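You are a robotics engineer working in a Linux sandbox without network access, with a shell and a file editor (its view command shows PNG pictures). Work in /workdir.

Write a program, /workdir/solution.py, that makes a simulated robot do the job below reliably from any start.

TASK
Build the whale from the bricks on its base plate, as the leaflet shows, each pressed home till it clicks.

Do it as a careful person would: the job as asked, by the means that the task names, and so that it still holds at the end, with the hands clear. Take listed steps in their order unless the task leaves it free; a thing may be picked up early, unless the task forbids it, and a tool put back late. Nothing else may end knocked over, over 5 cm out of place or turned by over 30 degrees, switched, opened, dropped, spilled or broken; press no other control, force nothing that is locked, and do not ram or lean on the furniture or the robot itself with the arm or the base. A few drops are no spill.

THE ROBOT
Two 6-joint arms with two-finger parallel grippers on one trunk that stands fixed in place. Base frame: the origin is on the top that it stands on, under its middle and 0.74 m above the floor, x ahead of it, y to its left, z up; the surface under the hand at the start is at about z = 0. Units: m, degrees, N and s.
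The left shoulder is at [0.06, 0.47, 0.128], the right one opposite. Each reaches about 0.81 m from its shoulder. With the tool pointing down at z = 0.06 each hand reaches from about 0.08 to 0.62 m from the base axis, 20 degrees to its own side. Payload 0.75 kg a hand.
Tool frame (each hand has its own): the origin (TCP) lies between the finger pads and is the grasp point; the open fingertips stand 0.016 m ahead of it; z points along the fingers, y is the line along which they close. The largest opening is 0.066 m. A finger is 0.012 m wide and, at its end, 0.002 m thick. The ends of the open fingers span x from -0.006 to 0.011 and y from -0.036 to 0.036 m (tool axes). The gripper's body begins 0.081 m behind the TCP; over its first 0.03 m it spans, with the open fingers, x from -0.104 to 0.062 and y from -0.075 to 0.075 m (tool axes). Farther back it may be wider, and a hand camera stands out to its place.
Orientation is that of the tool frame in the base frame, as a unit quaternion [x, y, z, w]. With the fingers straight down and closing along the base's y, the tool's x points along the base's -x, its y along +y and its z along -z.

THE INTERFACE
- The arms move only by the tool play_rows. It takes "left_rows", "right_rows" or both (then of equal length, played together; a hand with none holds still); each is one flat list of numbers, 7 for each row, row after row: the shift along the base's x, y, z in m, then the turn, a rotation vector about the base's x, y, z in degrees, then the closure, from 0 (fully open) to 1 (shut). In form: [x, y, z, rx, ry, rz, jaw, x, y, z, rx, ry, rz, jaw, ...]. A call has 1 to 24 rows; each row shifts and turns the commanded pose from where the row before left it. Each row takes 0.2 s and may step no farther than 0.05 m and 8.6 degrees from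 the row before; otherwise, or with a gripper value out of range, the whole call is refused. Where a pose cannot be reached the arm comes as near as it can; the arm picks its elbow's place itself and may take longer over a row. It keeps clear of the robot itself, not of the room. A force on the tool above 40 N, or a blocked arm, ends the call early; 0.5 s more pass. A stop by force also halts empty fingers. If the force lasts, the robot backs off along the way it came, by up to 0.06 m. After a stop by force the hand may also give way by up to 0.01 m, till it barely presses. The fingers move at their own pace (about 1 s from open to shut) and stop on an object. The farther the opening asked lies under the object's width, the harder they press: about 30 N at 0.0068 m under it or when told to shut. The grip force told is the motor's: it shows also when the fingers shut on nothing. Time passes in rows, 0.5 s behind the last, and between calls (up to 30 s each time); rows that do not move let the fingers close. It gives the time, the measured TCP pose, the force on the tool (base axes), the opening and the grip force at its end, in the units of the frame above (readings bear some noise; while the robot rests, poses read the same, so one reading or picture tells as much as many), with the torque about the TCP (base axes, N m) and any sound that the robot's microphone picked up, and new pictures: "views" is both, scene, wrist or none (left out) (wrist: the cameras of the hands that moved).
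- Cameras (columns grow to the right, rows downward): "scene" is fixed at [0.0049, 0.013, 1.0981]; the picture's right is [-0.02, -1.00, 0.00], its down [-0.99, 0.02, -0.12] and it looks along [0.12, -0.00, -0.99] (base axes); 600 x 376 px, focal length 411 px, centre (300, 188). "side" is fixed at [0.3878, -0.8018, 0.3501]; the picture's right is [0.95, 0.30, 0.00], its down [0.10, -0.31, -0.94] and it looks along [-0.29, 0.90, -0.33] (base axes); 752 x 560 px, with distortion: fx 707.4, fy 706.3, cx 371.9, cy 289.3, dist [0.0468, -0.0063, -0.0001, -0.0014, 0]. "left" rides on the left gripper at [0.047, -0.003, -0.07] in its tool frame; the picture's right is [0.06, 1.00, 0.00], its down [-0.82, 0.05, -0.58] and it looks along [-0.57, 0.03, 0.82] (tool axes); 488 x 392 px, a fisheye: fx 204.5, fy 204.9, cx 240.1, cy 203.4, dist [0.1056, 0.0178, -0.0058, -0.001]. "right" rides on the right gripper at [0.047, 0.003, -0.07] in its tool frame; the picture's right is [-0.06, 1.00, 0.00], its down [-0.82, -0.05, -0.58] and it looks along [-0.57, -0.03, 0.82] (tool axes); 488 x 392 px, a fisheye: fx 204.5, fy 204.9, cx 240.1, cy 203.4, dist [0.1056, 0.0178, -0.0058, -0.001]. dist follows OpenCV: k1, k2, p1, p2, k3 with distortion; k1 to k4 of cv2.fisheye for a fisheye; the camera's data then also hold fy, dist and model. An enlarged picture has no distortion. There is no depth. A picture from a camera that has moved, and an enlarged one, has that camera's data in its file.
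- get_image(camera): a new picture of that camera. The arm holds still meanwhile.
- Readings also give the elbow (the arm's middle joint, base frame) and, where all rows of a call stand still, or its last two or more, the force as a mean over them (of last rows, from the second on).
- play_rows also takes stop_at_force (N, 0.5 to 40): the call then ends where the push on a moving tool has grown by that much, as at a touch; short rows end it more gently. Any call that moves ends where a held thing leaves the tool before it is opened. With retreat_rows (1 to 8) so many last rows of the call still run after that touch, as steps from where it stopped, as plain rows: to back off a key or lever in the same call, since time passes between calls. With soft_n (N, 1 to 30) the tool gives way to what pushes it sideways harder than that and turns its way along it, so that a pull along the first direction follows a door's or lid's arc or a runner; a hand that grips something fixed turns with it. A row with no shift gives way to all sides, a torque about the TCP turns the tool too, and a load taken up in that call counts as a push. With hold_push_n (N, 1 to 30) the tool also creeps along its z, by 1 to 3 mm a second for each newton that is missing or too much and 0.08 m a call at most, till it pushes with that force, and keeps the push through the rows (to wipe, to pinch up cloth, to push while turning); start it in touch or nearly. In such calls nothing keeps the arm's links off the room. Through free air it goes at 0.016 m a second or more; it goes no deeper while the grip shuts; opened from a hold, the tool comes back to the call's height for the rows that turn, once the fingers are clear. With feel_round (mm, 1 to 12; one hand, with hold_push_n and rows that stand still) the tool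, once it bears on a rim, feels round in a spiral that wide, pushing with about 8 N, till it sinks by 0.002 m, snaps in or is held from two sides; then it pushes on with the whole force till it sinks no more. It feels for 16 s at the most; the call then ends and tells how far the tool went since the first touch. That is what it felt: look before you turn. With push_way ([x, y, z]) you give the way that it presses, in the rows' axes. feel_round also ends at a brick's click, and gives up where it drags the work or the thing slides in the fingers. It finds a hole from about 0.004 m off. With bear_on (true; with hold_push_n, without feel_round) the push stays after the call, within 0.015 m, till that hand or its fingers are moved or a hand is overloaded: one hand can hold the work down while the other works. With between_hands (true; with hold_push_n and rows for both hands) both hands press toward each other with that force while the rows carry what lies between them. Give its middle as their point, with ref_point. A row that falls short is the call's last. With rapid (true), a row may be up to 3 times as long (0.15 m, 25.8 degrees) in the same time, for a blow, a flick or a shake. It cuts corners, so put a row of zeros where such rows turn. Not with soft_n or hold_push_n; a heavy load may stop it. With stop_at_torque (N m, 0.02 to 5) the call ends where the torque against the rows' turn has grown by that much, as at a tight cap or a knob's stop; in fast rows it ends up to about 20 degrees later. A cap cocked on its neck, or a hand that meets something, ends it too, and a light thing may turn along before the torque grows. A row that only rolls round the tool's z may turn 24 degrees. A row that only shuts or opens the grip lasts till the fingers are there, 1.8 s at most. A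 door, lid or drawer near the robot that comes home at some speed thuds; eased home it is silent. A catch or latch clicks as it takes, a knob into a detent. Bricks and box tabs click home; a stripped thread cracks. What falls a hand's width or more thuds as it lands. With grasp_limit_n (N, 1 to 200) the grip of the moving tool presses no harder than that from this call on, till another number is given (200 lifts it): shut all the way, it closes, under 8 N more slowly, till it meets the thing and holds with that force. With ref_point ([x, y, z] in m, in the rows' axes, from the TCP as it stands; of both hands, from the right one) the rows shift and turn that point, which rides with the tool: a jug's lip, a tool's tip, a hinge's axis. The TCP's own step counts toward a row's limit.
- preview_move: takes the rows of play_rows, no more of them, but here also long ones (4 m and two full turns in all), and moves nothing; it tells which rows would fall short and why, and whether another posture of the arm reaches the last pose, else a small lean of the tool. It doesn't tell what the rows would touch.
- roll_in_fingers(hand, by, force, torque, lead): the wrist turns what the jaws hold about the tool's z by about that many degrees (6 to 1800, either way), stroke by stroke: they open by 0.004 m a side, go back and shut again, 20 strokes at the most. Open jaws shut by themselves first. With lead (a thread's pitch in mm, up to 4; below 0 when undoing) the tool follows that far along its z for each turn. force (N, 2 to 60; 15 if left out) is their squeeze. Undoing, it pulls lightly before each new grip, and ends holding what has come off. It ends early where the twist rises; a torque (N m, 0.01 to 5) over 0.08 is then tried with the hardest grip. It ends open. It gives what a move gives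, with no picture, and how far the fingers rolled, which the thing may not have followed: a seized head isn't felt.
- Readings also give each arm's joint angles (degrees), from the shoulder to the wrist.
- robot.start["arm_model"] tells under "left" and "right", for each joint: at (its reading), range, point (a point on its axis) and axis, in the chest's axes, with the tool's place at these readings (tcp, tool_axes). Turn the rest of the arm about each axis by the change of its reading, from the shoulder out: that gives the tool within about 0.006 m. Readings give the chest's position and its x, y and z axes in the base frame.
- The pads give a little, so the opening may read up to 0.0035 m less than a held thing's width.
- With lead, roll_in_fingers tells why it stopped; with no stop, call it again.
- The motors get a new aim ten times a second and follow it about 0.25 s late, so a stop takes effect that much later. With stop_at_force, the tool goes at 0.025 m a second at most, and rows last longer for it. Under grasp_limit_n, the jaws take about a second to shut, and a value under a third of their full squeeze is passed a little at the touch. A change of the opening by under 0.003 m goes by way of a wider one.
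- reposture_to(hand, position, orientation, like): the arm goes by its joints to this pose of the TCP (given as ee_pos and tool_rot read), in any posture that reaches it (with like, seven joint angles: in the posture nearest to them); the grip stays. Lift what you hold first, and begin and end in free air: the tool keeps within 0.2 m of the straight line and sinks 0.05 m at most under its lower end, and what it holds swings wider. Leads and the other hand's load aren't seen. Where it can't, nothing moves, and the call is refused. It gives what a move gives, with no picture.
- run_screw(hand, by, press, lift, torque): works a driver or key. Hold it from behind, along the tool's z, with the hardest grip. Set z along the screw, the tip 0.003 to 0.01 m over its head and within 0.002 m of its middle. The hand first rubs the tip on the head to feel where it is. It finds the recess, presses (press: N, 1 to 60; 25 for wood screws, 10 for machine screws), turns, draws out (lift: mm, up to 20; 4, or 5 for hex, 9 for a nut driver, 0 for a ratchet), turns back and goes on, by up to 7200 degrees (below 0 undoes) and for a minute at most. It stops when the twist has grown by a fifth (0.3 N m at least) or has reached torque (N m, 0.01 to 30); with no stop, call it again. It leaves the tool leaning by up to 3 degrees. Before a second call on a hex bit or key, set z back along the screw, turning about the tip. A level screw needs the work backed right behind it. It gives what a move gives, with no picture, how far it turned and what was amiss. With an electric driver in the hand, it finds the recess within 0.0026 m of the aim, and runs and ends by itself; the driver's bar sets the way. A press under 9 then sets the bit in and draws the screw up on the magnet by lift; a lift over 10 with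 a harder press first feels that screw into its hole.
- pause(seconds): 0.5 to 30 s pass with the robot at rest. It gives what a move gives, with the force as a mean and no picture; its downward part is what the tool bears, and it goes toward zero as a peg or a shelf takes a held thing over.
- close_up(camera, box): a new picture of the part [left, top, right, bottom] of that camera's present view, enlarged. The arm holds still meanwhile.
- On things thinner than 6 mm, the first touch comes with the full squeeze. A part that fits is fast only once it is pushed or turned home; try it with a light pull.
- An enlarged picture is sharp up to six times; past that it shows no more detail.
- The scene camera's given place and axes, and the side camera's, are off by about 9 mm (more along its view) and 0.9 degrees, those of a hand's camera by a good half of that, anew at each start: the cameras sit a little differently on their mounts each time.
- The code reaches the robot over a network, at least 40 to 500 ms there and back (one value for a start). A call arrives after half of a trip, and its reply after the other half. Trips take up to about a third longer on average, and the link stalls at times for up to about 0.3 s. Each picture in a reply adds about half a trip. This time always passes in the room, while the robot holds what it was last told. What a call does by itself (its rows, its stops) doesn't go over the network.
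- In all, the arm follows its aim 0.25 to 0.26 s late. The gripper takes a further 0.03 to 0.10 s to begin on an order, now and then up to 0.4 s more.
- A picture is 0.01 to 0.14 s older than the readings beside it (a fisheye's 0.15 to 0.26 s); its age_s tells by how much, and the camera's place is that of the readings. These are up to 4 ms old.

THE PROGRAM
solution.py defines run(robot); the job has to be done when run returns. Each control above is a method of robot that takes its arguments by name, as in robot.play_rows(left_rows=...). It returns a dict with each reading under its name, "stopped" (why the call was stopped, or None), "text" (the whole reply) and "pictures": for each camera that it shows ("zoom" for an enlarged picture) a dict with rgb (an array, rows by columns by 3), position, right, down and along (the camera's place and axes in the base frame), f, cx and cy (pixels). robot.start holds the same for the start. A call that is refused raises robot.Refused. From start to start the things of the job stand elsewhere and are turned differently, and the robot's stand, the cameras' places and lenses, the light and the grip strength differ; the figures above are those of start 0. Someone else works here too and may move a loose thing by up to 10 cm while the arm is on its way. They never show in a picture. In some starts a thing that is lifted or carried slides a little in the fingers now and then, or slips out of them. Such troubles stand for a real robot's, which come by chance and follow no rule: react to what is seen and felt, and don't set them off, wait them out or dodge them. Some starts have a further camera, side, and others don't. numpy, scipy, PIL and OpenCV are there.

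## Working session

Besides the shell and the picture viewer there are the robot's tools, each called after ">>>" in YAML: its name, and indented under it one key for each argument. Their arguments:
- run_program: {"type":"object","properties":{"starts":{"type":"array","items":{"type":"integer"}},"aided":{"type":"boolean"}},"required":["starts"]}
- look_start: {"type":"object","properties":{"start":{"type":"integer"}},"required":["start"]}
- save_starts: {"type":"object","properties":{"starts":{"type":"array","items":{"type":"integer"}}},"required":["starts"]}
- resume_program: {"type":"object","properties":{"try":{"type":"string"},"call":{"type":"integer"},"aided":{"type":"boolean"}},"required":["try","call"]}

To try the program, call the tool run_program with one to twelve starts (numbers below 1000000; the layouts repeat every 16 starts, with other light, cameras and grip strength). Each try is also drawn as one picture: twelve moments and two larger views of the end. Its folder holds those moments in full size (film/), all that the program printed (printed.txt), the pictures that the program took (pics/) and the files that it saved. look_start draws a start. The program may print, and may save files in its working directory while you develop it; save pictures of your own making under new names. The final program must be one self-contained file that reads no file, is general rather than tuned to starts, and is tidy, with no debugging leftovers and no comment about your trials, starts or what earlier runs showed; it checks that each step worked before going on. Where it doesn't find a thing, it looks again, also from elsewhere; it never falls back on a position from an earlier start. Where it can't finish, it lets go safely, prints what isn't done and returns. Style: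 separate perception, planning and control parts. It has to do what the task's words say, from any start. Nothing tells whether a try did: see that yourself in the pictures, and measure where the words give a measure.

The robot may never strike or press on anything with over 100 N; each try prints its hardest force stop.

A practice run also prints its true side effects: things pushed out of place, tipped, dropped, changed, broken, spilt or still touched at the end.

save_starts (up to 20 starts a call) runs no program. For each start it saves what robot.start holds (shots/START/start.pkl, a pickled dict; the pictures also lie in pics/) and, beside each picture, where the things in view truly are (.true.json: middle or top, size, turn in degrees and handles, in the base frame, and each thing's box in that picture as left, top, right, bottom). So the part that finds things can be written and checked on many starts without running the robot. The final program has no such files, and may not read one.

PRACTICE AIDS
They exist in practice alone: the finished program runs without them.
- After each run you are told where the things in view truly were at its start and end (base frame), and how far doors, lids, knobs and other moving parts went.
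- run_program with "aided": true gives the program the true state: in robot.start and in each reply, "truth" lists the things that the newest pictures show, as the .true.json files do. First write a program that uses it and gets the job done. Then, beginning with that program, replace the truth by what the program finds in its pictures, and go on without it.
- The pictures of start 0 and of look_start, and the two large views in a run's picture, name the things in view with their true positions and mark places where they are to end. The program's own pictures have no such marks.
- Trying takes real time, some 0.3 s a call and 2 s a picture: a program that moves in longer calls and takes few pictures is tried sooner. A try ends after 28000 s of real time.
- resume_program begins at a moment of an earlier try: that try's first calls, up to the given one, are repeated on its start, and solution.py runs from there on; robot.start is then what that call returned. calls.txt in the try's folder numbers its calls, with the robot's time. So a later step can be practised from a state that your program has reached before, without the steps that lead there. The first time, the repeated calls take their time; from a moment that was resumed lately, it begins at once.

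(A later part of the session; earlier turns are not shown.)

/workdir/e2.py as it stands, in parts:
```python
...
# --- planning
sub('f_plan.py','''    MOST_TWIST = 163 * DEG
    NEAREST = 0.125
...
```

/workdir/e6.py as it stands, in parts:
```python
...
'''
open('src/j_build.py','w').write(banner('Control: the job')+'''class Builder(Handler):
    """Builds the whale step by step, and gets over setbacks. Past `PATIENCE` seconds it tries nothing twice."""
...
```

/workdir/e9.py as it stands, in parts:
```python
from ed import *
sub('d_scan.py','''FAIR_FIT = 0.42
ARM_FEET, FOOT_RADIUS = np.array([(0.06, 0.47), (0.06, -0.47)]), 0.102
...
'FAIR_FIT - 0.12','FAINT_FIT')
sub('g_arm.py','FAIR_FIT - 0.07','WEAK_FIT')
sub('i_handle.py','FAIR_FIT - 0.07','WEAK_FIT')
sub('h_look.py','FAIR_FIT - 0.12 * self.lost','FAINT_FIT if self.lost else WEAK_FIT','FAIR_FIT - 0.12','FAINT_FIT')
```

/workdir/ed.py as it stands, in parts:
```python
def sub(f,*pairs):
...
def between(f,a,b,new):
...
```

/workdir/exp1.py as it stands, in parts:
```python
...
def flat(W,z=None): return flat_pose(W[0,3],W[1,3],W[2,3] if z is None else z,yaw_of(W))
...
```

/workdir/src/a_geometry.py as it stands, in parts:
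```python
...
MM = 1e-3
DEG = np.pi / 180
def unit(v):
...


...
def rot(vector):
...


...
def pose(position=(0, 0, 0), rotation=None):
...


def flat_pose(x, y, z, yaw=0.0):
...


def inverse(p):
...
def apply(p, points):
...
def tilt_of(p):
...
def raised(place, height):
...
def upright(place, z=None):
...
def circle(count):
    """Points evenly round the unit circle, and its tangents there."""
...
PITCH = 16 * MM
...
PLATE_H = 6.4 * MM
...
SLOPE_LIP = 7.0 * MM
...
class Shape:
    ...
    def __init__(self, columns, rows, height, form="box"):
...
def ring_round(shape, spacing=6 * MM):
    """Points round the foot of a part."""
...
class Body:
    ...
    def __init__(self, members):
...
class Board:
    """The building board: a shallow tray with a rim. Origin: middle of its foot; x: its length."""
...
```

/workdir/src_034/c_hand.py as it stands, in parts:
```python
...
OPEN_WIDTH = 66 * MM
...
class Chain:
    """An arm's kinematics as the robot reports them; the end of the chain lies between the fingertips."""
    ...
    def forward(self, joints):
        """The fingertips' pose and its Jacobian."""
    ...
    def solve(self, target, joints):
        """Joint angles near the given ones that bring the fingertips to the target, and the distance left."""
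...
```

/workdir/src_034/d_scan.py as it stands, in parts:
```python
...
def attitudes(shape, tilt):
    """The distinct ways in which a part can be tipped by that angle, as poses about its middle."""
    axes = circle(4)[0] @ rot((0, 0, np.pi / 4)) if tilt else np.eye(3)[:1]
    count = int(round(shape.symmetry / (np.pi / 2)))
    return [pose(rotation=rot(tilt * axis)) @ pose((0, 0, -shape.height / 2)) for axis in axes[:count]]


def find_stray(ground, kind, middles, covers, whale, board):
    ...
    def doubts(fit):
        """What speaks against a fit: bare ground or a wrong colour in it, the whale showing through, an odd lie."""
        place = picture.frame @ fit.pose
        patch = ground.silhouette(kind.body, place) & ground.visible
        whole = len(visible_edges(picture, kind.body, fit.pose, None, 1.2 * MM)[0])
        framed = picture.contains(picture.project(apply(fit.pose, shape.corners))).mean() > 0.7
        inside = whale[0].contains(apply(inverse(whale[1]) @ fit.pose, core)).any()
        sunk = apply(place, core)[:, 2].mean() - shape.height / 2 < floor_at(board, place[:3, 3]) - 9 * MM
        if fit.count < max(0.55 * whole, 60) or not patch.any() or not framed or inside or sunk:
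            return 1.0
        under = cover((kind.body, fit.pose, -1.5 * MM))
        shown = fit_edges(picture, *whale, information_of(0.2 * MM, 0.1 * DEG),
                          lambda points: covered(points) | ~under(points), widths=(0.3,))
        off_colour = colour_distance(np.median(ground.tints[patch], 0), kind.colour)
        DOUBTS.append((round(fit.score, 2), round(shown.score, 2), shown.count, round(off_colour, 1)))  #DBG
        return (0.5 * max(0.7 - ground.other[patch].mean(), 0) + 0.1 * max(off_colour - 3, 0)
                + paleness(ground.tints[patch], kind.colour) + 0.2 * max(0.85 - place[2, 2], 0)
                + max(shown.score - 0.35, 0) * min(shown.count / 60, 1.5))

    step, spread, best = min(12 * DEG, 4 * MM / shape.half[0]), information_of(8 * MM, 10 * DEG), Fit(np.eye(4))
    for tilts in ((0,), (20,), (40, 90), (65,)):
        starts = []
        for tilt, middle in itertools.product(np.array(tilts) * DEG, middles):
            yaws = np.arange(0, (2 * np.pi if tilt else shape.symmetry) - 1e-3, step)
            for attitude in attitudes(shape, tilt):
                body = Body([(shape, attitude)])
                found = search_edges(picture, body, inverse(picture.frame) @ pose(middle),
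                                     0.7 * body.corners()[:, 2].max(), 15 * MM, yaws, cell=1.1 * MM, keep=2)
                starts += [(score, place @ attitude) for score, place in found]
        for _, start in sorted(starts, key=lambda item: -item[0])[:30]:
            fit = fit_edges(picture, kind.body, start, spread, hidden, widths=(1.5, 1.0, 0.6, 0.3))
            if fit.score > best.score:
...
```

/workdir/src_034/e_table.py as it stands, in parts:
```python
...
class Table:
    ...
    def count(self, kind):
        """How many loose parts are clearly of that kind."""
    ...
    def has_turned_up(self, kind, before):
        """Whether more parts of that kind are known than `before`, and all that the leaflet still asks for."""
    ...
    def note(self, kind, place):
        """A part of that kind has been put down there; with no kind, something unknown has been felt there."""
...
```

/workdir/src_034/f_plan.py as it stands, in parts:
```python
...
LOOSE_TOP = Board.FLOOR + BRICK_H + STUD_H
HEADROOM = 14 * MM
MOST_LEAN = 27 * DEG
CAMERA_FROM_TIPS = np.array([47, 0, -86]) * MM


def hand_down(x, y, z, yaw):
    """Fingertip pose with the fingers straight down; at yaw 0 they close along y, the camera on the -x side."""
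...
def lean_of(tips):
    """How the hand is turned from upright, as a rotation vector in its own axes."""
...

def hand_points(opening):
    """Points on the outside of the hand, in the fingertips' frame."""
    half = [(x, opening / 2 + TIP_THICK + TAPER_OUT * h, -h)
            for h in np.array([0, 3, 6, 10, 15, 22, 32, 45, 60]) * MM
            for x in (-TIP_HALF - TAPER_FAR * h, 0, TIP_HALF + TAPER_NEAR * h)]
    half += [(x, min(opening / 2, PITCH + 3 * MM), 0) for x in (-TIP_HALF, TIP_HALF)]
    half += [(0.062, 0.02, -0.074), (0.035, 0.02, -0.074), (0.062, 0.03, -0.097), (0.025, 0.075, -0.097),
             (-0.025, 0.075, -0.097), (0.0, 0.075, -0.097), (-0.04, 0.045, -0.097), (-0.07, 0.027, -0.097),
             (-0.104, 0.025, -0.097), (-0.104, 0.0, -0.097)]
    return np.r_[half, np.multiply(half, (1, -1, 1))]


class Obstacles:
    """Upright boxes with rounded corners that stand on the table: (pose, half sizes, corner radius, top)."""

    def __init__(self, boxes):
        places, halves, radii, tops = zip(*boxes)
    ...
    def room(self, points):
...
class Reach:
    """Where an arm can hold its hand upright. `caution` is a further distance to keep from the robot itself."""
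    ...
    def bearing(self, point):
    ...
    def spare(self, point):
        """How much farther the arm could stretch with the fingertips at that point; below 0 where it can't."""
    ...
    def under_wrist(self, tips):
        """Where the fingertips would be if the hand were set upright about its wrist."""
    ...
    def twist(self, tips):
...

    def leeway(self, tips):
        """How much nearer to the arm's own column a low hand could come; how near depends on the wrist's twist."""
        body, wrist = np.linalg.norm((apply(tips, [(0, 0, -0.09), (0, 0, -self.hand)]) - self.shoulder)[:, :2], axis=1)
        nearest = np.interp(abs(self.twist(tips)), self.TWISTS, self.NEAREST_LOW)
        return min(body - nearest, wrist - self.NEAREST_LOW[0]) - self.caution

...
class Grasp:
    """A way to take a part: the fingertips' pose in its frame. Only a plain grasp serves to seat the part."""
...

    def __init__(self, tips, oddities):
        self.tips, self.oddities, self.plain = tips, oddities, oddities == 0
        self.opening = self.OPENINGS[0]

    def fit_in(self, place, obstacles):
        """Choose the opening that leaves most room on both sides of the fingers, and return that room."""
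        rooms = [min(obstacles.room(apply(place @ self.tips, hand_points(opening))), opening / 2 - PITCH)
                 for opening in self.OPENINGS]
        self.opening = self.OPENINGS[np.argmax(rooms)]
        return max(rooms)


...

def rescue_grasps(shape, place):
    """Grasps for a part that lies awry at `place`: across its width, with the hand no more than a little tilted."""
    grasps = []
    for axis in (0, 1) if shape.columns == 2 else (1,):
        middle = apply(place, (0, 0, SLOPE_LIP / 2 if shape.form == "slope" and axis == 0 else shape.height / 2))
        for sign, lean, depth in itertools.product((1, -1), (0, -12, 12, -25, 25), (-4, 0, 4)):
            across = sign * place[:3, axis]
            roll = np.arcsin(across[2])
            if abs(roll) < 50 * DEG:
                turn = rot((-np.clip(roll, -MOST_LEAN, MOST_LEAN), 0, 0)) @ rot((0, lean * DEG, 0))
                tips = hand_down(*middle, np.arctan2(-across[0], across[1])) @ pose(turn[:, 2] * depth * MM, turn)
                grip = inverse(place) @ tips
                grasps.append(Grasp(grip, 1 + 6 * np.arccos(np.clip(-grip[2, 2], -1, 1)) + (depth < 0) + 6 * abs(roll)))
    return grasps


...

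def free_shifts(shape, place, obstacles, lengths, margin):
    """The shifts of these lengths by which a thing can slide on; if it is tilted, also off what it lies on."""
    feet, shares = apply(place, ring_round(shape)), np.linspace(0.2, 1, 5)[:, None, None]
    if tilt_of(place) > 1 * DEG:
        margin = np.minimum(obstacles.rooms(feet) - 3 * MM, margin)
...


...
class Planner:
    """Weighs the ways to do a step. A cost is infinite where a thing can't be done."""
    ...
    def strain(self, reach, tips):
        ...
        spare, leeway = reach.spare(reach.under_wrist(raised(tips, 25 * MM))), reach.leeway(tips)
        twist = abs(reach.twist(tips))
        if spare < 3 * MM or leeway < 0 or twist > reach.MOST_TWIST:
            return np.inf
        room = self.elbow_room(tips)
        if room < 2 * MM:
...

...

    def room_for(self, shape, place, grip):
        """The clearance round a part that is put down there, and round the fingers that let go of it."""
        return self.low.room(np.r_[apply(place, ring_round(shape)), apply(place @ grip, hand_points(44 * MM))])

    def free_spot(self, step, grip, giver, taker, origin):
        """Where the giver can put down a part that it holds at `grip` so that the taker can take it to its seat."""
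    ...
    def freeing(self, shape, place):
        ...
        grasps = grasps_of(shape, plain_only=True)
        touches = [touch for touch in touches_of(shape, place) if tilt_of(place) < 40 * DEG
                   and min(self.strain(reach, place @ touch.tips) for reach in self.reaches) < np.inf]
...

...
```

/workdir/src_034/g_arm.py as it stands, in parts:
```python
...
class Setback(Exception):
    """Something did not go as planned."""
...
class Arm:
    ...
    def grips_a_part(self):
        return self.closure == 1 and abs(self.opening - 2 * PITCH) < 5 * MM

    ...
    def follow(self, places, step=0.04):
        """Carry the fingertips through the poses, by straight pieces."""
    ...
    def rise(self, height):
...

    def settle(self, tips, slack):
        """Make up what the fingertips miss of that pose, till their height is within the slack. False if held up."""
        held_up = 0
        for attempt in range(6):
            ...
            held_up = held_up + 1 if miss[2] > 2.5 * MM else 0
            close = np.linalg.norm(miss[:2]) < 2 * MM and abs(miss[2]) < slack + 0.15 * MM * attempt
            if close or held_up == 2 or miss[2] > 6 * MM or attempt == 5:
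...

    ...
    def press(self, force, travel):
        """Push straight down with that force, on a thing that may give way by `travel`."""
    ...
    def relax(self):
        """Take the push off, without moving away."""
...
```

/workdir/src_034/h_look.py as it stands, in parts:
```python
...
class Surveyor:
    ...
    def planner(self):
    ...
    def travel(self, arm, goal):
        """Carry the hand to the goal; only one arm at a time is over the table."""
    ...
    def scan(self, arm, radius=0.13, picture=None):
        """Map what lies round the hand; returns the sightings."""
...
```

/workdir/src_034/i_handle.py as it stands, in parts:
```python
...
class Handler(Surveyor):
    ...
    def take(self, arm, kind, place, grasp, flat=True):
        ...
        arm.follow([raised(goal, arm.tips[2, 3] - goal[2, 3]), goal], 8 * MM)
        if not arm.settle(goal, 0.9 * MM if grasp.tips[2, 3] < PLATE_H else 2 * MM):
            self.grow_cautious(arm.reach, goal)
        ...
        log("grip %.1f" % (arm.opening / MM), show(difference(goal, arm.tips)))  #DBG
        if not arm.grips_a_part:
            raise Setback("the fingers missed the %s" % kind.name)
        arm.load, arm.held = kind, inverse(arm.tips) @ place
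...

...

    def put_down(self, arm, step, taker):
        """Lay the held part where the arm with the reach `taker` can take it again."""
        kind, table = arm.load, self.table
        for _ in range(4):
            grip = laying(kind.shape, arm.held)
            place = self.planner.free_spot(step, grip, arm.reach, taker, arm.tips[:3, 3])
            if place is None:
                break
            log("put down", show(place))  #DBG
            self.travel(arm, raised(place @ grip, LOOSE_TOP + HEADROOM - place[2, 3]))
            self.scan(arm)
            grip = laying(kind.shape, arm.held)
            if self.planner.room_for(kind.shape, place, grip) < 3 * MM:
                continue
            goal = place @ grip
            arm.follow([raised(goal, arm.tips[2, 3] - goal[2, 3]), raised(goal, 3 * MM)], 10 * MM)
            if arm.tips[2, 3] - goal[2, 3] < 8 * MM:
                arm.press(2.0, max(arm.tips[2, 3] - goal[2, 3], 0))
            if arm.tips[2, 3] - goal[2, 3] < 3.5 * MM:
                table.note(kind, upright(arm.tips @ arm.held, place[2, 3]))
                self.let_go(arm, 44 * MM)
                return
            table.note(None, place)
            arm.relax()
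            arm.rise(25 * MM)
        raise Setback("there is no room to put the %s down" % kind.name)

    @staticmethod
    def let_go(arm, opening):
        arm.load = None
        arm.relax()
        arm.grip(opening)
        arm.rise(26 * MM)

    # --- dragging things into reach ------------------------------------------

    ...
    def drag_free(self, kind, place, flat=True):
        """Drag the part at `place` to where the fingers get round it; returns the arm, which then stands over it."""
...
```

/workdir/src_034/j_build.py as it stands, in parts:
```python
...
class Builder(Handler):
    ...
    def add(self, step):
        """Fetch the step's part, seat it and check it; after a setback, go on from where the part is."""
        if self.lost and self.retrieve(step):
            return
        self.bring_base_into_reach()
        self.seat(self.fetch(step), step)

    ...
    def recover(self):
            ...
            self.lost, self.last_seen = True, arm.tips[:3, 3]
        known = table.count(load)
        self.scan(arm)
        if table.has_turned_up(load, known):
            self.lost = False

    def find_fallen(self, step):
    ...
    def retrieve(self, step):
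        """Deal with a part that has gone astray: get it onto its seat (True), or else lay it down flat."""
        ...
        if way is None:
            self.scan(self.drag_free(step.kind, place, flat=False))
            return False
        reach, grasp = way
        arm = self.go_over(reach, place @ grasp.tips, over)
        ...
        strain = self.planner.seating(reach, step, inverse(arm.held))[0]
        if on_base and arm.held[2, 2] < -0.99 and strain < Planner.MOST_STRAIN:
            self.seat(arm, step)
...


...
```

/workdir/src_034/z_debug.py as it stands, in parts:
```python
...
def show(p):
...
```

```bash
cd /workdir && sed -n '1,275p' src/a_geometry.py | sed -n '20,260p'
```

```text
MM = 1e-3
DEG = np.pi / 180


def unit(v):
    v = np.asarray(v, float)
    return v / np.maximum(np.linalg.norm(v, axis=-1, keepdims=True), 1e-12)


def wrap(angle, period=2 * np.pi):
    return (angle + period / 2) % period - period / 2


def rot(vector):
    return cv2.Rodrigues(np.asarray(vector, float))[0]


def rotvec(matrix):
    return Rotation.from_matrix(matrix).as_rotvec()


def pose(position=(0, 0, 0), rotation=None):
    out = np.eye(4)
    out[:3, 3] = position
    if rotation is not None:
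        out[:3, :3] = rotation
    return out


def flat_pose(x, y, z, yaw=0.0):
    return pose((x, y, z), rot((0, 0, yaw)))


def inverse(p):
    return pose(-p[:3, :3].T @ p[:3, 3], p[:3, :3].T)


def apply(p, points):
    return np.asarray(points, float) @ p[:3, :3].T + p[:3, 3]


def yaw_of(p):
    return np.arctan2(p[1, 0], p[0, 0])


def tilt_of(p):
    return np.arccos(np.clip(p[2, 2], -1, 1))


def nudged(p, step):
    """The pose shifted by step[:3] and turned about its own origin by step[3:] (outer axes)."""
    return pose(p[:3, 3] + step[:3], rot(step[3:]) @ p[:3, :3])


def difference(a, b):
    """The step that nudges pose b onto pose a."""
    return np.r_[a[:3, 3] - b[:3, 3], rotvec(a[:3, :3] @ b[:3, :3].T)]


def raised(place, height):
    return pose((0, 0, height)) @ place


def upright(place, z=None):
    return flat_pose(place[0, 3], place[1, 3], place[2, 3] if z is None else z, yaw_of(place))


def circle(count):
    """Points evenly round the unit circle, and its tangents there."""
    angles = (np.arange(count) + 0.5) * 2 * np.pi / count
    c, s, zero = np.cos(angles), np.sin(angles), np.zeros(count)
    return np.c_[c, s, zero], np.c_[-s, c, zero]


def alike(a, b, distance, turn=3 * DEG):
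    """Whether two poses agree in their place on the table and in their heading."""
    step = difference(a, b)
    return np.linalg.norm(step[:2]) < distance and abs(step[5]) < turn


# =============================================================================
# The things on the table, and the leaflet
# =============================================================================

PITCH = 16 * MM
BRICK_H = 19.2 * MM
PLATE_H = 6.4 * MM
STUD_H = 4.2 * MM
STUD_R = 4.8 * MM
HOLE_R = 2.9 * MM
TUBE_RADII = np.array([4.4, 6.5]) * MM
WALL = 2.9 * MM
SLOPE_LIP = 7.0 * MM
SEAM = 0.25 * MM


def line_edge(start, end, spacing):
    """Points along a straight edge, and their tangents."""
    count = max(2, int(np.linalg.norm(end - start) / spacing))
    return start + ((np.arange(count) + 0.5) / count)[:, None] * (end - start), np.tile(unit(end - start), (count, 1))


def ring_edge(middle, radius, spacing):
    radial, along = circle(int(2 * np.pi * radius / spacing))
    return middle + radius * radial, along


class Shape:
    """A part's form. Origin: middle of its foot; x: its length; a slope falls towards +x."""

    def __init__(self, columns, rows, height, form="box"):
        self.columns, self.rows, self.height, self.form = columns, rows, height, form
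        self.half = np.array([columns, rows]) * PITCH / 2 - SEAM
        self.symmetry = 2 * np.pi if form == "slope" else np.pi / 2 if columns == rows else np.pi
        self.studs = PITCH * np.array([(i - (columns - 1) / 2, j - (rows - 1) / 2)
                                       for i in range(1 if form == "slope" else columns)
                                       for j in range(rows)])
        a, b = self.half
        if form == "round":
            angles = np.arange(24) * np.pi / 12
            ring = a * np.c_[np.cos(angles), np.sin(angles)]
            self.outline = ring
            self.corners = np.r_[np.c_[ring, np.zeros(24)], np.c_[ring, np.full(24, height)]]
            self.planes = np.r_[np.c_[ring / a, np.zeros(24), np.full(24, a)],
                                [[0, 0, 1, height], [0, 0, -1, 0]]]
            self.lines = []
            return
        section = [(-a, 0), (a, 0), (a, height), (-a, height)]
        if form == "slope":
            section[2:3] = [(a, SLOPE_LIP), (0, height)]
        n = len(section)
        self.outline = np.array([(-a, -b), (a, -b), (a, b), (-a, b)])
        self.corners = np.array([(x, y, z) for y in (-b, b) for x, z in section])
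        planes, self.lines = [], []
        for k in range(n):
            p, q = self.corners[k], self.corners[(k + 1) % n]
            normal = unit((q[2] - p[2], 0, p[0] - q[0]))
            planes.append(np.r_[normal, normal @ p])
            across = np.array([0, 2 * b, 0])
            self.lines += [(p, q, k, n), (p + across, q + across, k, n + 1), (p, p + across, k, (k - 1) % n)]
        self.planes = np.array(planes + [(0, -1, 0, b), (0, 1, 0, b)])

    def edges(self, eye, spacing):
        """Points on the edges that face the eye, their tangents and their kind (0 body, 1 hole, 2 stud)."""
        found = [(*edge, 0) for edge in self._outer_edges(eye, spacing) + self._hollow_edges(eye, spacing)]
        found += self._stud_edges(eye, spacing)
        points, tangents, kinds = zip(*found)
        return np.concatenate(points), np.concatenate(tangents), np.repeat(kinds, [len(p) for p in points])

    def _outer_edges(self, eye, spacing):
        facing = self.planes[:, :3] @ eye > self.planes[:, 3]
        found = [line_edge(p, q, spacing) for p, q, one, other in self.lines if facing[one] or facing[other]]
        if self.form == "round":
            radius = self.half[0]
            radial, along = circle(int(2 * np.pi * radius / spacing))
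            near = radial @ eye > radius
            for level, seen in ((self.height, near | facing[-2]), (0, near | facing[-1])):
                found.append((radial[seen] * radius + (0, 0, level), along[seen]))
            limbs = radial[near != np.roll(near, 1)] * radius
            found += [line_edge(foot, foot + (0, 0, self.height), spacing) for foot in limbs]
        return found

    def _hollow_edges(self, eye, spacing):
        """What shows from below: the inside of the wall, and the tubes that grip the studs."""
        if eye[2] > 0:
            return []
        if self.form == "round":
            return [ring_edge((0, 0, 0), self.half[0] - WALL, spacing)]
        inner = np.c_[self.outline - WALL * np.sign(self.outline), np.zeros(4)]
        tubes = itertools.product(*(PITCH * (np.arange(1, count) - count / 2) for count in (self.columns, self.rows)))
        return ([line_edge(p, q, spacing) for p, q in zip(inner, np.roll(inner, 1, 0))]
                + [ring_edge((x, y, 0), radius, spacing) for x, y in tubes for radius in TUBE_RADII])

    def _stud_edges(self, eye, spacing):
        radial, along = circle(max(10, int(2 * np.pi * HOLE_R / spacing)))
        feet = np.c_[self.studs, np.full(len(self.studs), self.height)]
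        towards = (unit((eye - feet) * (1, 1, 0)) @ radial.T).ravel()
        near, far, feet = towards > 0.1, towards < -0.1, np.repeat(feet, len(radial), 0)
        radial, along = (np.tile(v, (len(self.studs), 1)) for v in (radial, along))
        rims = feet + radial * (STUD_R - 0.1 * MM) + (0, 0, STUD_H - 0.4 * MM)
        if eye[2] < self.height + STUD_H:
            return [(rims[near], along[near], 2)]
        return [(feet + radial * HOLE_R + (0, 0, STUD_H), along, 1),
                ((feet + radial * STUD_R)[near], along[near], 2), (rims[far], along[far], 2)]

    def hides(self, eye, points, margin=-0.2 * MM):
        """Which of the points this part, grown by the margin, hides from the eye."""
        hidden = convex_hides(self.planes, eye, points, margin)
        top = self.height + STUD_H + margin
        low = np.flatnonzero(~hidden & (points[:, 2] < top - 0.3 * MM))
        if len(low) and eye[2] > top:
            p = points[low]
            slant = (eye - p)[:, :2] / (eye[2] - p[:, 2:])
            start = p[:, :2] + slant * np.maximum(self.height - p[:, 2:], 0)
            run = p[:, :2] + slant * (top - p[:, 2:]) - start
            offset = self.studs[None] - start[:, None]
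            share = np.clip((offset * run[:, None]).sum(2) / ((run ** 2).sum(1)[:, None] + 1e-12), 0, 1)
            gap = ((offset - share[..., None] * run[:, None]) ** 2).sum(2)
            hidden[low] = gap.min(1) < (STUD_R + margin) ** 2
        return hidden


def ring_round(shape, spacing=6 * MM):
    """Points round the foot of a part."""
    if shape.form == "round":
        return circle(int(2 * np.pi * shape.half[0] / spacing))[0] * shape.half[0]
    corners = np.c_[shape.outline, np.zeros(4)]
    return np.concatenate([np.linspace(p, q, int(np.linalg.norm(q - p) / spacing), endpoint=False)
                           for p, q in zip(corners, np.roll(corners, 1, 0))])


def surroundings(place, shape, margin):
    """The corners of a box round a part."""
    low, high = np.r_[-shape.half - margin, 0], np.r_[shape.half + margin, shape.height + STUD_H]
    return apply(place, list(itertools.product(*zip(low, high))))


def convex_hides(planes, eye, points, margin):
    """Which sight lines from the points to the eye cross the solid planes[:, :3] @ p <= planes[:, 3]."""
    room = planes[:, 3] + margin - points @ planes[:, :3].T
    rate = (eye - points) @ planes[:, :3].T
    share = room / np.where(np.abs(rate) < 1e-12, 1e-12, rate)
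    enter = np.where(rate < 0, share, 0).max(1)
    leave = np.where(rate >= 0, share, 1).min(1)
    return np.maximum(enter, 0) < np.minimum(leave, 1)


class Body:
    """Parts that are fixed to each other: a list of (shape, pose in the body's frame)."""

    def __init__(self, members):
        self.members = list(members)

    def hides(self, eye, points, margin=-0.2 * MM):
        hidden = np.zeros(len(points), bool)
        for shape, place in self.members:
            back = inverse(place)
            hidden[~hidden] = shape.hides(apply(back, eye), apply(back, points[~hidden]), margin)
        return hidden
```

```bash
cd /workdir && sed -n '/^class Chain/,/^class Calibration/p' src/c_hand.py; sed -n '64,123p' src/b_fit.py
```

```text
class Chain:
    """An arm's kinematics as the robot reports them; the end of the chain lies between the fingertips."""

    JOINTS = [0, 1, 3, 4, 5, 6]

    def __init__(self, start, side):
        model = start["arm_model"][side]
        chest = pose(start["chest position"], Rotation.from_matrix(np.array(start["chest axes"]).T).as_matrix())
        self.home = np.array(model["at"])[self.JOINTS] * DEG
        self.points = apply(chest, np.array(model["point"])[self.JOINTS])
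        self.axes = unit(np.array(model["axis"])[self.JOINTS] @ chest[:3, :3].T)
        self.tool = chest @ pose(model["tcp"], Rotation.from_matrix(np.array(model["tool_axes"]).T).as_matrix())
        self.shoulder = self.points[1]

    def forward(self, joints):
        """The fingertips' pose and its Jacobian."""
        carried, axes, points = np.eye(4), [], []
        for axis, point, angle in zip(self.axes, self.points, joints - self.home):
            axes.append(carried[:3, :3] @ axis)
            points.append(apply(carried, point))
            turn = rot(axis * angle)
            carried = carried @ pose(point - turn @ point, turn)
        tips = carried @ self.tool @ TCP_TO_TIPS
        return tips, np.r_[np.cross(axes, tips[:3, 3] - points).T, np.transpose(axes)]

    def solve(self, target, joints):
        """Joint angles near the given ones that bring the fingertips to the target, and the distance left."""
        joints = np.array(joints, float)
        for _ in range(40):
            tips, jacobian = self.forward(joints)
            miss = difference(target, tips)
            if np.abs(miss).max() < 1e-6:
                break
            step = np.linalg.solve(jacobian.T @ jacobian + 1e-5 * np.eye(6), jacobian.T @ miss)
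            joints += step * min(1.0, 0.4 / np.abs(step).max())
        return joints, np.linalg.norm(miss[:3])


class Calibration:
def visible_edges(picture, body, place, hidden, spacing):
    points, tangents, kinds = body.edges(inverse(place)[:3, 3], spacing)
    seen = apply(place, points)
    keep = picture.contains(picture.project(seen), 3)
    if hidden is not None:
        keep[keep] = ~hidden(seen[keep])
    return points[keep], tangents[keep], kinds[keep]


def edge_candidates(picture, pixels, normals, reach, blur):
    """Along each normal: the offsets of the picture's edges and how much each one counts."""
    steps = np.arange(-np.ceil(reach) - 1, np.ceil(reach) + 1.01, 0.5 if reach < 5 else 1.0)
    grid = pixels[:, None] + steps[:, None] * normals[:, None]
    gx, gy = (sample(g, grid) for g in picture.gradients(blur))
    nx, ny = normals[:, None, :1].astype(np.float32), normals[:, None, 1:].astype(np.float32)
    across = np.sqrt(((gx * nx + gy * ny) ** 2).sum(2))
    along = np.sqrt(((gx * ny - gy * nx) ** 2).sum(2))
    left, middle, right = across[:, :-2], across[:, 1:-1], across[:, 2:]
    peak = (middle > left) & (middle >= right)
    shift = 0.5 * (left - right) / np.minimum(left + right - 2 * middle, -1e-9)
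    clean = np.maximum(middle - 1.5 * along[:, 1:-1], 0)
    strength = np.where(peak, clean ** 2 / (clean ** 2 + WEAK_EDGE ** 2), 0)
    strength *= np.sqrt(middle / (across.max(1, keepdims=True) + 1e-9))
    return steps[1:-1] + np.clip(shift, -1, 1) * (steps[1] - steps[0]), strength


def fit_edges(picture, body, place, spread, hidden=None, widths=(1.2, 0.6, 0.3, 0.15), spacing=1.2):
    """Pull the body's pose (camera frame) onto the picture's edges, searching ever narrower (widths in mm).

    `spread` is the 6x6 information of the given pose; `hidden` tells which points other things cover.
    """
    prior = place
    scale = picture.focal[0] / np.linalg.norm(place[:3, 3]) * MM
    for width in widths:
        sigma = max(width * scale, 0.6)
        points, tangents, kinds = visible_edges(picture, body, place, hidden, spacing * MM)
        if len(points) < 20:
            return Fit(place)
        seen = apply(place, points)
        pixels = picture.project(seen)
        normals = unit(picture.project(seen + 1e-4 * tangents @ place[:3, :3].T) - pixels) @ [[0, 1], [-1, 0]]
        offsets, strength = edge_candidates(picture, pixels, normals, 3 * sigma, 1.0 if sigma < 2.5 else 1.5)
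        slope = np.stack([((picture.project(seen + 1e-5 * axis) - pixels) * normals).sum(1) / 1e-5
                          for axis in np.eye(3)], 1)
        jacobian = np.c_[slope, np.cross(seen - place[:3, 3], slope)]
        moved, away = np.zeros(6), difference(place, prior)
        for _ in range(10):
            miss = offsets - (jacobian @ moved)[:, None]
            match = strength * np.exp(-0.5 * (miss / sigma) ** 2)
            share = match / (match.sum(1, keepdims=True) + 0.25)
            weight = 1 / (2.0 * sigma) ** 2
            information = weight * (jacobian.T * share.sum(1)) @ jacobian
            moved += np.linalg.solve(information + spread,
                                     weight * jacobian.T @ (share * miss).sum(1) - spread @ (away + moved))
        place = nudged(place, moved)
    best = match.max(1)
    kind_scores = [best[kinds == k].mean() if (kinds == k).any() else 0.0 for k in range(3)]
    return Fit(place, best.mean(), len(best), information, kind_scores)
```

```bash
cd /workdir && cat > e10.py <<'EOF'
from ed import *
sub('a_geometry.py', 'TUBE_RADII = np.array([4.4, 6.5]) * MM\nWALL = 2.9 * MM', 'TUBE_RADII = np.array([4.7, 6.5]) * MM\nWALL = 3.0 * MM')
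sub('d_scan.py',
'''    axes = circle(4)[0] @ rot((0, 0, np.pi / 4)) if tilt else np.eye(3)[:1]
''','''    axes = circle(4)[0] @ rot((0, 0, np.pi / 4)) if tilt % 180 else np.eye(3)[:1]
''',
'''can be tipped by that angle, as poses''', '''can be tipped by so many degrees, as poses''',
'rot(tilt * axis))', 'rot(tilt * DEG * axis))',
'+ 0.2 * max(0.85 - place[2, 2], 0)', '+ np.clip(0.2 * (0.85 - place[2, 2]), 0, 0.1)',
'for tilts in ((0,), (20,), (40, 90), (65,)):', 'for tilts in ((0, 180), (20,), (40, 90), (140, 160), (65, 115)):',
'itertools.product(np.array(tilts) * DEG, middles)', 'itertools.product(tilts, middles)',
'(2 * np.pi if tilt else shape.symmetry)', '(2 * np.pi if tilt % 180 else shape.symmetry)')

sub('f_plan.py',
'''MOST_LEAN = 27 * DEG
CAMERA_FROM_TIPS = np.array([47, 0, -86]) * MM
''','''MOST_LEAN, STEEPEST_LEAN = 27 * DEG, 63 * DEG
CAMERA_FROM_TIPS = np.array([47, 0, -86]) * MM
HAND_BODY = np.array([(x, side * y, -back) for side in (1, -1) for x, y, back in (
    (62, 20, 74), (35, 20, 74), (62, 30, 97), (25, 75, 97), (0, 75, 97), (-25, 75, 97), (-40, 45, 97), (-70, 27, 97),
    (-104, 25, 97), (-104, 0, 97), (-104, 25, 130), (30, 30, 160), (-30, 30, 160), (30, 30, 215), (-30, 30, 215))]) * MM
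''',
'''    half += [(0.062, 0.02, -0.074), (0.035, 0.02, -0.074), (0.062, 0.03, -0.097), (0.025, 0.075, -0.097),
             (-0.025, 0.075, -0.097), (0.0, 0.075, -0.097), (-0.04, 0.045, -0.097), (-0.07, 0.027, -0.097),
             (-0.104, 0.025, -0.097), (-0.104, 0.0, -0.097)]
    return np.r_[half, np.multiply(half, (1, -1, 1))]
''','''    return np.r_[half, np.multiply(half, (1, -1, 1)), HAND_BODY]


def clears_board(tips):
    """Whether the body of a leaning hand stays above the board and its rim."""
    return apply(tips, HAND_BODY)[:, 2].min() > Board.RIM_TOP + MM
''',
'''    def leeway(self, tips):
''','''    def wrist_turn(self, tips):
        """How far the last joint has to turn for a hand that may lean; infinite where the wrist can't bend so."""
        wrist = apply(tips, (0, 0, -self.hand))
        span = np.linalg.norm(wrist - self.shoulder)
        slope = np.arccos(min(span / self.length, 1)) - np.arcsin((wrist - self.shoulder)[2] / span)
        _, across, along = tips[:3, :3].T @ rot((0, 0, self.bearing(wrist))) @ rot((0, slope, 0))
        if along[2] > -0.3 or along[0] < -0.55:
            return np.inf
        return max(np.arccos(np.clip(across @ unit((0, -along[2], along[1])), -1, 1)), abs(self.twist(tips)))

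    def leeway(self, tips):
''',
'''        twist = abs(reach.twist(tips))
        if spare < 3 * MM or leeway < 0 or twist > reach.MOST_TWIST:
''','''        twist = reach.wrist_turn(tips)
        if spare < 3 * MM or leeway < 0 or twist > reach.MOST_TWIST or not clears_board(tips):
''',
'''    def __init__(self, tips, oddities):
        self.tips, self.oddities, self.plain = tips, oddities, oddities == 0
        self.opening = self.OPENINGS[0]
''','''    def __init__(self, tips, oddities, width=2 * PITCH):
        self.tips, self.oddities, self.plain, self.width = tips, oddities, oddities == 0, width
        self.openings = np.minimum(self.OPENINGS + width - 2 * PITCH, OPEN_WIDTH)
        self.opening = self.openings[0]
''',
'''hand_points(opening))), opening / 2 - PITCH)
                 for opening in self.OPENINGS]
        self.opening = self.OPENINGS[np.argmax(rooms)]
''','''hand_points(opening))), (opening - self.width) / 2)
                 for opening in self.openings]
        self.opening = self.openings[np.argmax(rooms)]
''',
'''    def room_for(self, shape, place, grip):
        """The clearance round a part that is put down there, and round the fingers that let go of it."""
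        return self.low.room(np.r_[apply(place, ring_round(shape)), apply(place @ grip, hand_points(44 * MM))])
''','''    def room_for(self, shape, place, grip):
        """The clearance round a part that is put down there, and round the fingers that let go of it."""
        opening = 2 * shape.half[np.argmax(np.abs(grip[:2, 1]))] + 12 * MM
        return self.low.room(np.r_[apply(place, ring_round(shape)), apply(place @ grip, hand_points(opening))])
''',
'if tilt_of(place) < 40 * DEG', 'if tilt_of(place) < 50 * DEG')
between('f_plan.py', 'def rescue_grasps(', 'def free_shifts(', '''def holds_on(shape, place):
    """Where the fingers can squeeze a part that lies anyhow: the spot and the direction in its frame, and its width."""
    middle, (along, across, _) = np.array([0, 0, shape.height / 2]), np.eye(3)
    if shape.form == "round":
        level = unit(np.cross((0, 0, 1), place[2, :3] + 0.01 * along))
        return [(middle, way, 2 * PITCH) for way in (level, np.cross((0, 0, 1), level))]
    shift = max(shape.half[0] - 12 * MM, 7 * MM) * (shape.form != "slope")
    holds = [(middle + along * off, across, 2 * PITCH) for off in {0, -shift, shift}]
    if shape.columns * PITCH < OPEN_WIDTH:
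        spot = np.array([0, 0, SLOPE_LIP / 2]) if shape.form == "slope" else middle
        shift = min(shift, 7 * MM)
        holds += [(spot + across * off, along, shape.columns * PITCH) for off in {0, -shift, shift}]
    return holds


def rescue_grasps(shape, place):
    """Grasps for a part that lies awry at `place`. The hand leans steeply only to turn a tumbled part back over."""
    grasps, leans = [], [0, -12, 12, -25, 25] + [-38, 38, -43, 43, -49, 49] * int(tilt_of(place) > 60 * DEG)
    for (spot, way, width), sign, lean, depth in itertools.product(holds_on(shape, place), (1, -1), leans, (-4, 0, 4)):
        across = sign * place[:3, :3] @ way
        roll = np.arcsin(across[2])
        if abs(roll) < 50 * DEG:
            turn = rot((-np.clip(roll, -MOST_LEAN, MOST_LEAN), 0, 0)) @ rot((0, lean * DEG, 0))
            tips = hand_down(*apply(place, spot), np.arctan2(-across[0], across[1]))
            held = inverse(tips @ pose(turn[:, 2] * depth * MM, turn)) @ place
            slant, tilt_left = np.pi - tilt_of(held), tilt_of(laying(shape, held) @ held)
            shallow = (depth < 0) * (1 if shape.height > PLATE_H else 4)
            oddities = 1 + 6 * (slant + abs(roll)) + 15 * tilt_left + 2.5 * (abs(lean) > 25) + spot[:2].any() + shallow
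            grasps.append(Grasp(inverse(held), oddities, width))
    return grasps


def laying(shape, held, steepest=STEEPEST_LEAN):
    """The fingertips' pose over a spot on the floor that lays a held part there, as upright as the hand may lean."""
    roll, needed = np.clip(np.arcsin(held[1, 2]), -MOST_LEAN, MOST_LEAN), np.arctan2(held[0, 2], -held[2, 2])
    for most in np.r_[np.arange(min(abs(needed) - 20 * DEG, steepest), MOST_LEAN, -2 * DEG), MOST_LEAN]:
        tips = hand_down(0, 0, 0, 0) @ pose(rotation=rot((-roll, 0, 0)) @ rot((0, np.clip(needed, -most, most), 0)))
        lowest = apply(tips, np.r_[apply(held, shape.corners), finger_points(2 * PITCH)])[:, 2].min()
        if clears_board(raised(tips, Board.FLOOR - lowest)):
            break
    way = held[1, :2]
    heading = np.arctan2(way[0], way[1]) - np.arctan2(tips[0, 1], tips[1, 1])
    return inverse(flat_pose(*(tips @ held)[:2, 3], lowest, heading)) @ tips


''')
sub('f_plan.py', '''def hand_points(opening):
    """Points on the outside of the hand, in the fingertips' frame."""
''','''def finger_points(opening):
''', '''    return np.r_[half, np.multiply(half, (1, -1, 1)), HAND_BODY]
''','''    return np.r_[half, np.multiply(half, (1, -1, 1))]


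def hand_points(opening):
    """Points on the outside of the hand, in the fingertips' frame."""
    return np.r_[finger_points(opening), HAND_BODY]
''', '''    way = held[1, :2]
    heading = np.arctan2(way[0], way[1]) - np.arctan2(tips[0, 1], tips[1, 1])
    return inverse(flat_pose(*(tips @ held)[:2, 3], lowest, heading)) @ tips
''','''    return inverse(flat_pose(*(tips @ held)[:2, 3], lowest, np.arctan2(held[1, 0], held[1, 1]))) @ tips
''')

sub('g_arm.py',
'return self.closure == 1 and abs(self.opening - 2 * PITCH) < 5 * MM', 'return self.closure == 1 and self.opening > 2 * PITCH - 5 * MM',
'''    def settle(self, tips, slack):
        """Make up what the fingertips miss of that pose, till their height is within the slack. False if held up."""
''','''    def settle(self, tips, aside, slack):
        """Make up what the fingertips miss of that pose, but for so much sideways and in height. False if held up."""
''', 'close = np.linalg.norm(miss[:2]) < 2 * MM and', 'close = np.linalg.norm(miss[:2]) < aside and')

sub('i_handle.py',
'''        if not arm.settle(goal, 0.9 * MM if''', '''        aside = min((grasp.opening - grasp.width) / 3, 2 * MM)
        if not arm.settle(goal, aside, 0.9 * MM if''',
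'''        if not arm.grips_a_part:
            raise Setback("the fingers missed''','''        if abs(arm.opening - grasp.width) > 5 * MM:
            raise Setback("the fingers missed''')
between('i_handle.py', '    def put_down(', '    @staticmethod\n    def let_go', '''    def put_down(self, arm, step, taker):
        """Lay the held part where the arm with the reach `taker` can take it again.

        A tumbled part is turned as far as the hand can lean and left to tip onto a face; which one has to be seen.
        """
        kind, table = arm.load, self.table
        for steepest in (STEEPEST_LEAN, STEEPEST_LEAN - 12 * DEG, MOST_LEAN, MOST_LEAN):
            grip = laying(kind.shape, arm.held, steepest)
            place = self.planner.free_spot(step, grip, arm.reach, taker, arm.tips[:3, 3])
            if place is None:
                continue
            log("put down", show(place), show(place @ grip))  #DBG
            self.travel(arm, raised(place @ laying(kind.shape, arm.held, 0.0), LOOSE_TOP + HEADROOM - place[2, 3]))
            self.scan(arm)
            grip = laying(kind.shape, arm.held, steepest)
            if self.planner.room_for(kind.shape, place, grip) < 3 * MM:
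                continue
            goal = place @ grip
            arm.follow([raised(goal, arm.tips[2, 3] - goal[2, 3]), raised(goal, 3 * MM)], 10 * MM)
            if arm.tips[2, 3] - goal[2, 3] < 8 * MM:
                arm.press(2.0, max(arm.tips[2, 3] - goal[2, 3], 0))
            if arm.tips[2, 3] - goal[2, 3] < 3.5 * MM:
                lies = arm.tips @ arm.held
                log("let go at tilt %.0f" % (tilt_of(lies) / DEG))  #DBG
                self.lost, self.last_seen = tilt_of(lies) > 30 * DEG, lies[:3, 3]
                if not self.lost:
                    table.note(kind, upright(lies, place[2, 3]))
                self.let_go(arm, arm.opening + 13.5 * MM)
                return
            table.note(None, place)
            arm.relax()
            arm.rise(25 * MM)
        raise Setback("there is no room to put the %s down" % kind.name)

''')
sub('j_build.py', '''        if self.lost and self.retrieve(step):
            return
''','''        for _ in range(4):
            if self.lost and self.retrieve(step):
                return
''',
'''            self.scan(self.drag_free(step.kind, place, flat=False))
            return False
''','''            self.look_for(self.drag_free(step.kind, place, flat=False), step.kind)
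            return False
''',
'''        known = table.count(load)
        self.scan(arm)
        if table.has_turned_up(load, known):
            self.lost = False
''','''        self.look_for(arm, load)

    def look_for(self, arm, kind):
        """See what lies under the hand; a lost part is found if it shows there, lying flat."""
        known = self.table.count(kind)
        self.scan(arm)
        if self.table.has_turned_up(kind, known):
            self.lost = False
''',
'''        if on_base and arm.held[2, 2] < -0.99 and strain < Planner.MOST_STRAIN:''',
'''        if on_base and arm.held[2, 2] < -0.99 and abs(arm.held[0, 3]) < 5 * MM and strain < Planner.MOST_STRAIN:''')
EOF
python3 e10.py && cat t11.py && grep -n "OPEN_WIDTH =" src/*.py && python3 - <<'EOF'
from dev import *
S=pickle.load(open('shots/0/start.pkl','rb'))
c=Chain(S,'left');r=Reach(c)
print(c.points, r.hand, r.length, np.linalg.norm(c.points[2]-c.shoulder))
rng=np.random.default_rng(0);E=[]
for i in range(400):
    p=np.r_[rng.uniform(.1,.45),rng.uniform(-.05,.4),.02]
    tips=hand_down(*p,rng.uniform(-3.14,3.14))@pose(rotation=rot((0,rng.uniform(-60,60)*DEG,0)))
    w=r.wrist_turn(tips)
    if w>r.MOST_TWIST or r.spare(r.under_wrist(raised(tips,.025)))<.003 or r.leeway(tips)<0: continue
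    q=c.home;t0=c.forward(q)[0];worst=np.zeros(6);lo=np.full(6,9.)
    for s in np.linspace(0,1,25):
        pt=(1-s)*t0[:3,3]+s*p
        T=hand_down(*pt,r.bearing(pt)+(1-s)*r.twist(t0)+s*r.twist(tips))@pose(rotation=rot(s*lean_of(tips)))
        q,d=c.solve(T,q)
    E.append(np.r_[q/DEG,w/DEG,d/MM])
E=np.array(E);print(len(E));print(E.min(0));print(E.max(0));print((np.abs(E[:,5])-E[:,6]).max())
EOF
```

```text
from dev import *
import json
def truth_table(k):
    T=[]
    files=[pickle.load(open(f,'rb')) for f in glob.glob(f'runs/017_start{k+16}/log.pkl')]
    things=[t for L in files for t in L['truth']+L['start']['truth']]
    for f in glob.glob(f'shots/{k}/pics/*.true.json'): things+=json.load(open(f))['things']
    for t in things:
        if all(np.hypot(*(np.array(t['centre'][:2])-u['centre'][:2]))>.01 or t['name']!=u['name'] for u in T): T.append(t)
    S=pickle.load(open(f'shots/{k}/start.pkl','rb'))
    tb=Table()
    b=[t for t in T if 'board' in t['name']]
    tb.board=flat_pose(*b[0]['centre'][:2],0,b[0]['yaw']*DEG) if b else upright(find_board(Picture(S['pictures']['scene']))[0],0)
    for t in T:
        if 'base' in t['name']: tb.base=flat_pose(*t['centre'][:2],.008,t['yaw']*DEG)
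        elif any(w in t['name'] for w in ('brick','plate')): tb.note(kind_of(t['name']),flat_pose(*t['centre'][:2],t['foot_top_z'][0],t['yaw']*DEG))
    return tb,[Reach(Chain(S,s)) for s in ('left','right')]
if __name__=='__main__':
  for k in range(16):
    tb,R=truth_table(k);t0=time.time();opts=[]
    for _ in range(2):
        tb.base=tb.base@flat_pose(0,0,0,np.pi);P=Planner(tb,R);opts.append((sum(min(P.best_seater(s)[0],20) for s in LEAFLET),tb.base))
    tb.base=min(opts,key=lambda o:o[0])[1];o='%2d n%d %.1f:'%(k,len(tb.loose),min(o[0] for o in opts))
    sh=Planner(tb,R).better_place_for_base(LEAFLET,.03)
    if sh is not None: o+=str(sh*1e3);tb.base=pose(sh)@tb.base
    o+='%.1f'%max(Planner(tb,R).best_seater(s)[0] for s in LEAFLET)
    for s in LEAFLET:
        P=Planner(tb,R);c=[p for p in tb.loose if p.kind is s.kind]
        if not c: o+=' none';tb.built.append(s);continue
        p=c[0];pl=P.fetching(s,p,R,1.3,.002)
        if pl is None: o+=' [BLOCKED %s]'%s.kind.name
        else:
            room=pl[1].fit_in(tb.standing(p.pose),low_obstacles(tb,R,p))
            o+=' %s%s%s'%('LR'[R.index(pl[0])],'' if pl[2] else '>' if pl[1].plain else '>!','' if room>.005 else '(%.1f)'%(room*1e3))
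            tb.forget(p)
            if not pl[2]:
                P=Planner(tb,R);f=P.free_spot(s,pl[1].tips,pl[0],P.best_seater(s)[1],p.pose[:3,3])
                if f is None: o+='NOSPOT'
        tb.forget(p);tb.built.append(s)
    print(o,'t%.0f'%(time.time()-t0))
src/c_hand.py:7:OPEN_WIDTH = 66 * MM
[[0.06 0.47 0.08]
 [0.06 0.47 0.13]
 [0.15 0.41 0.41]
 [0.31 0.29 0.42]
 [0.39 0.23 0.42]
 [0.39 0.23 0.31]] 0.21574759072389332 0.605881108045911 0.3058885581384175
288
[  -2.87  -25.93   33.16  -63.03   19.5  -163.32    1.29    0.  ]
[104.73  60.47 159.2   65.83 121.54 162.79 163.     0.  ]
2.123674954784775
```

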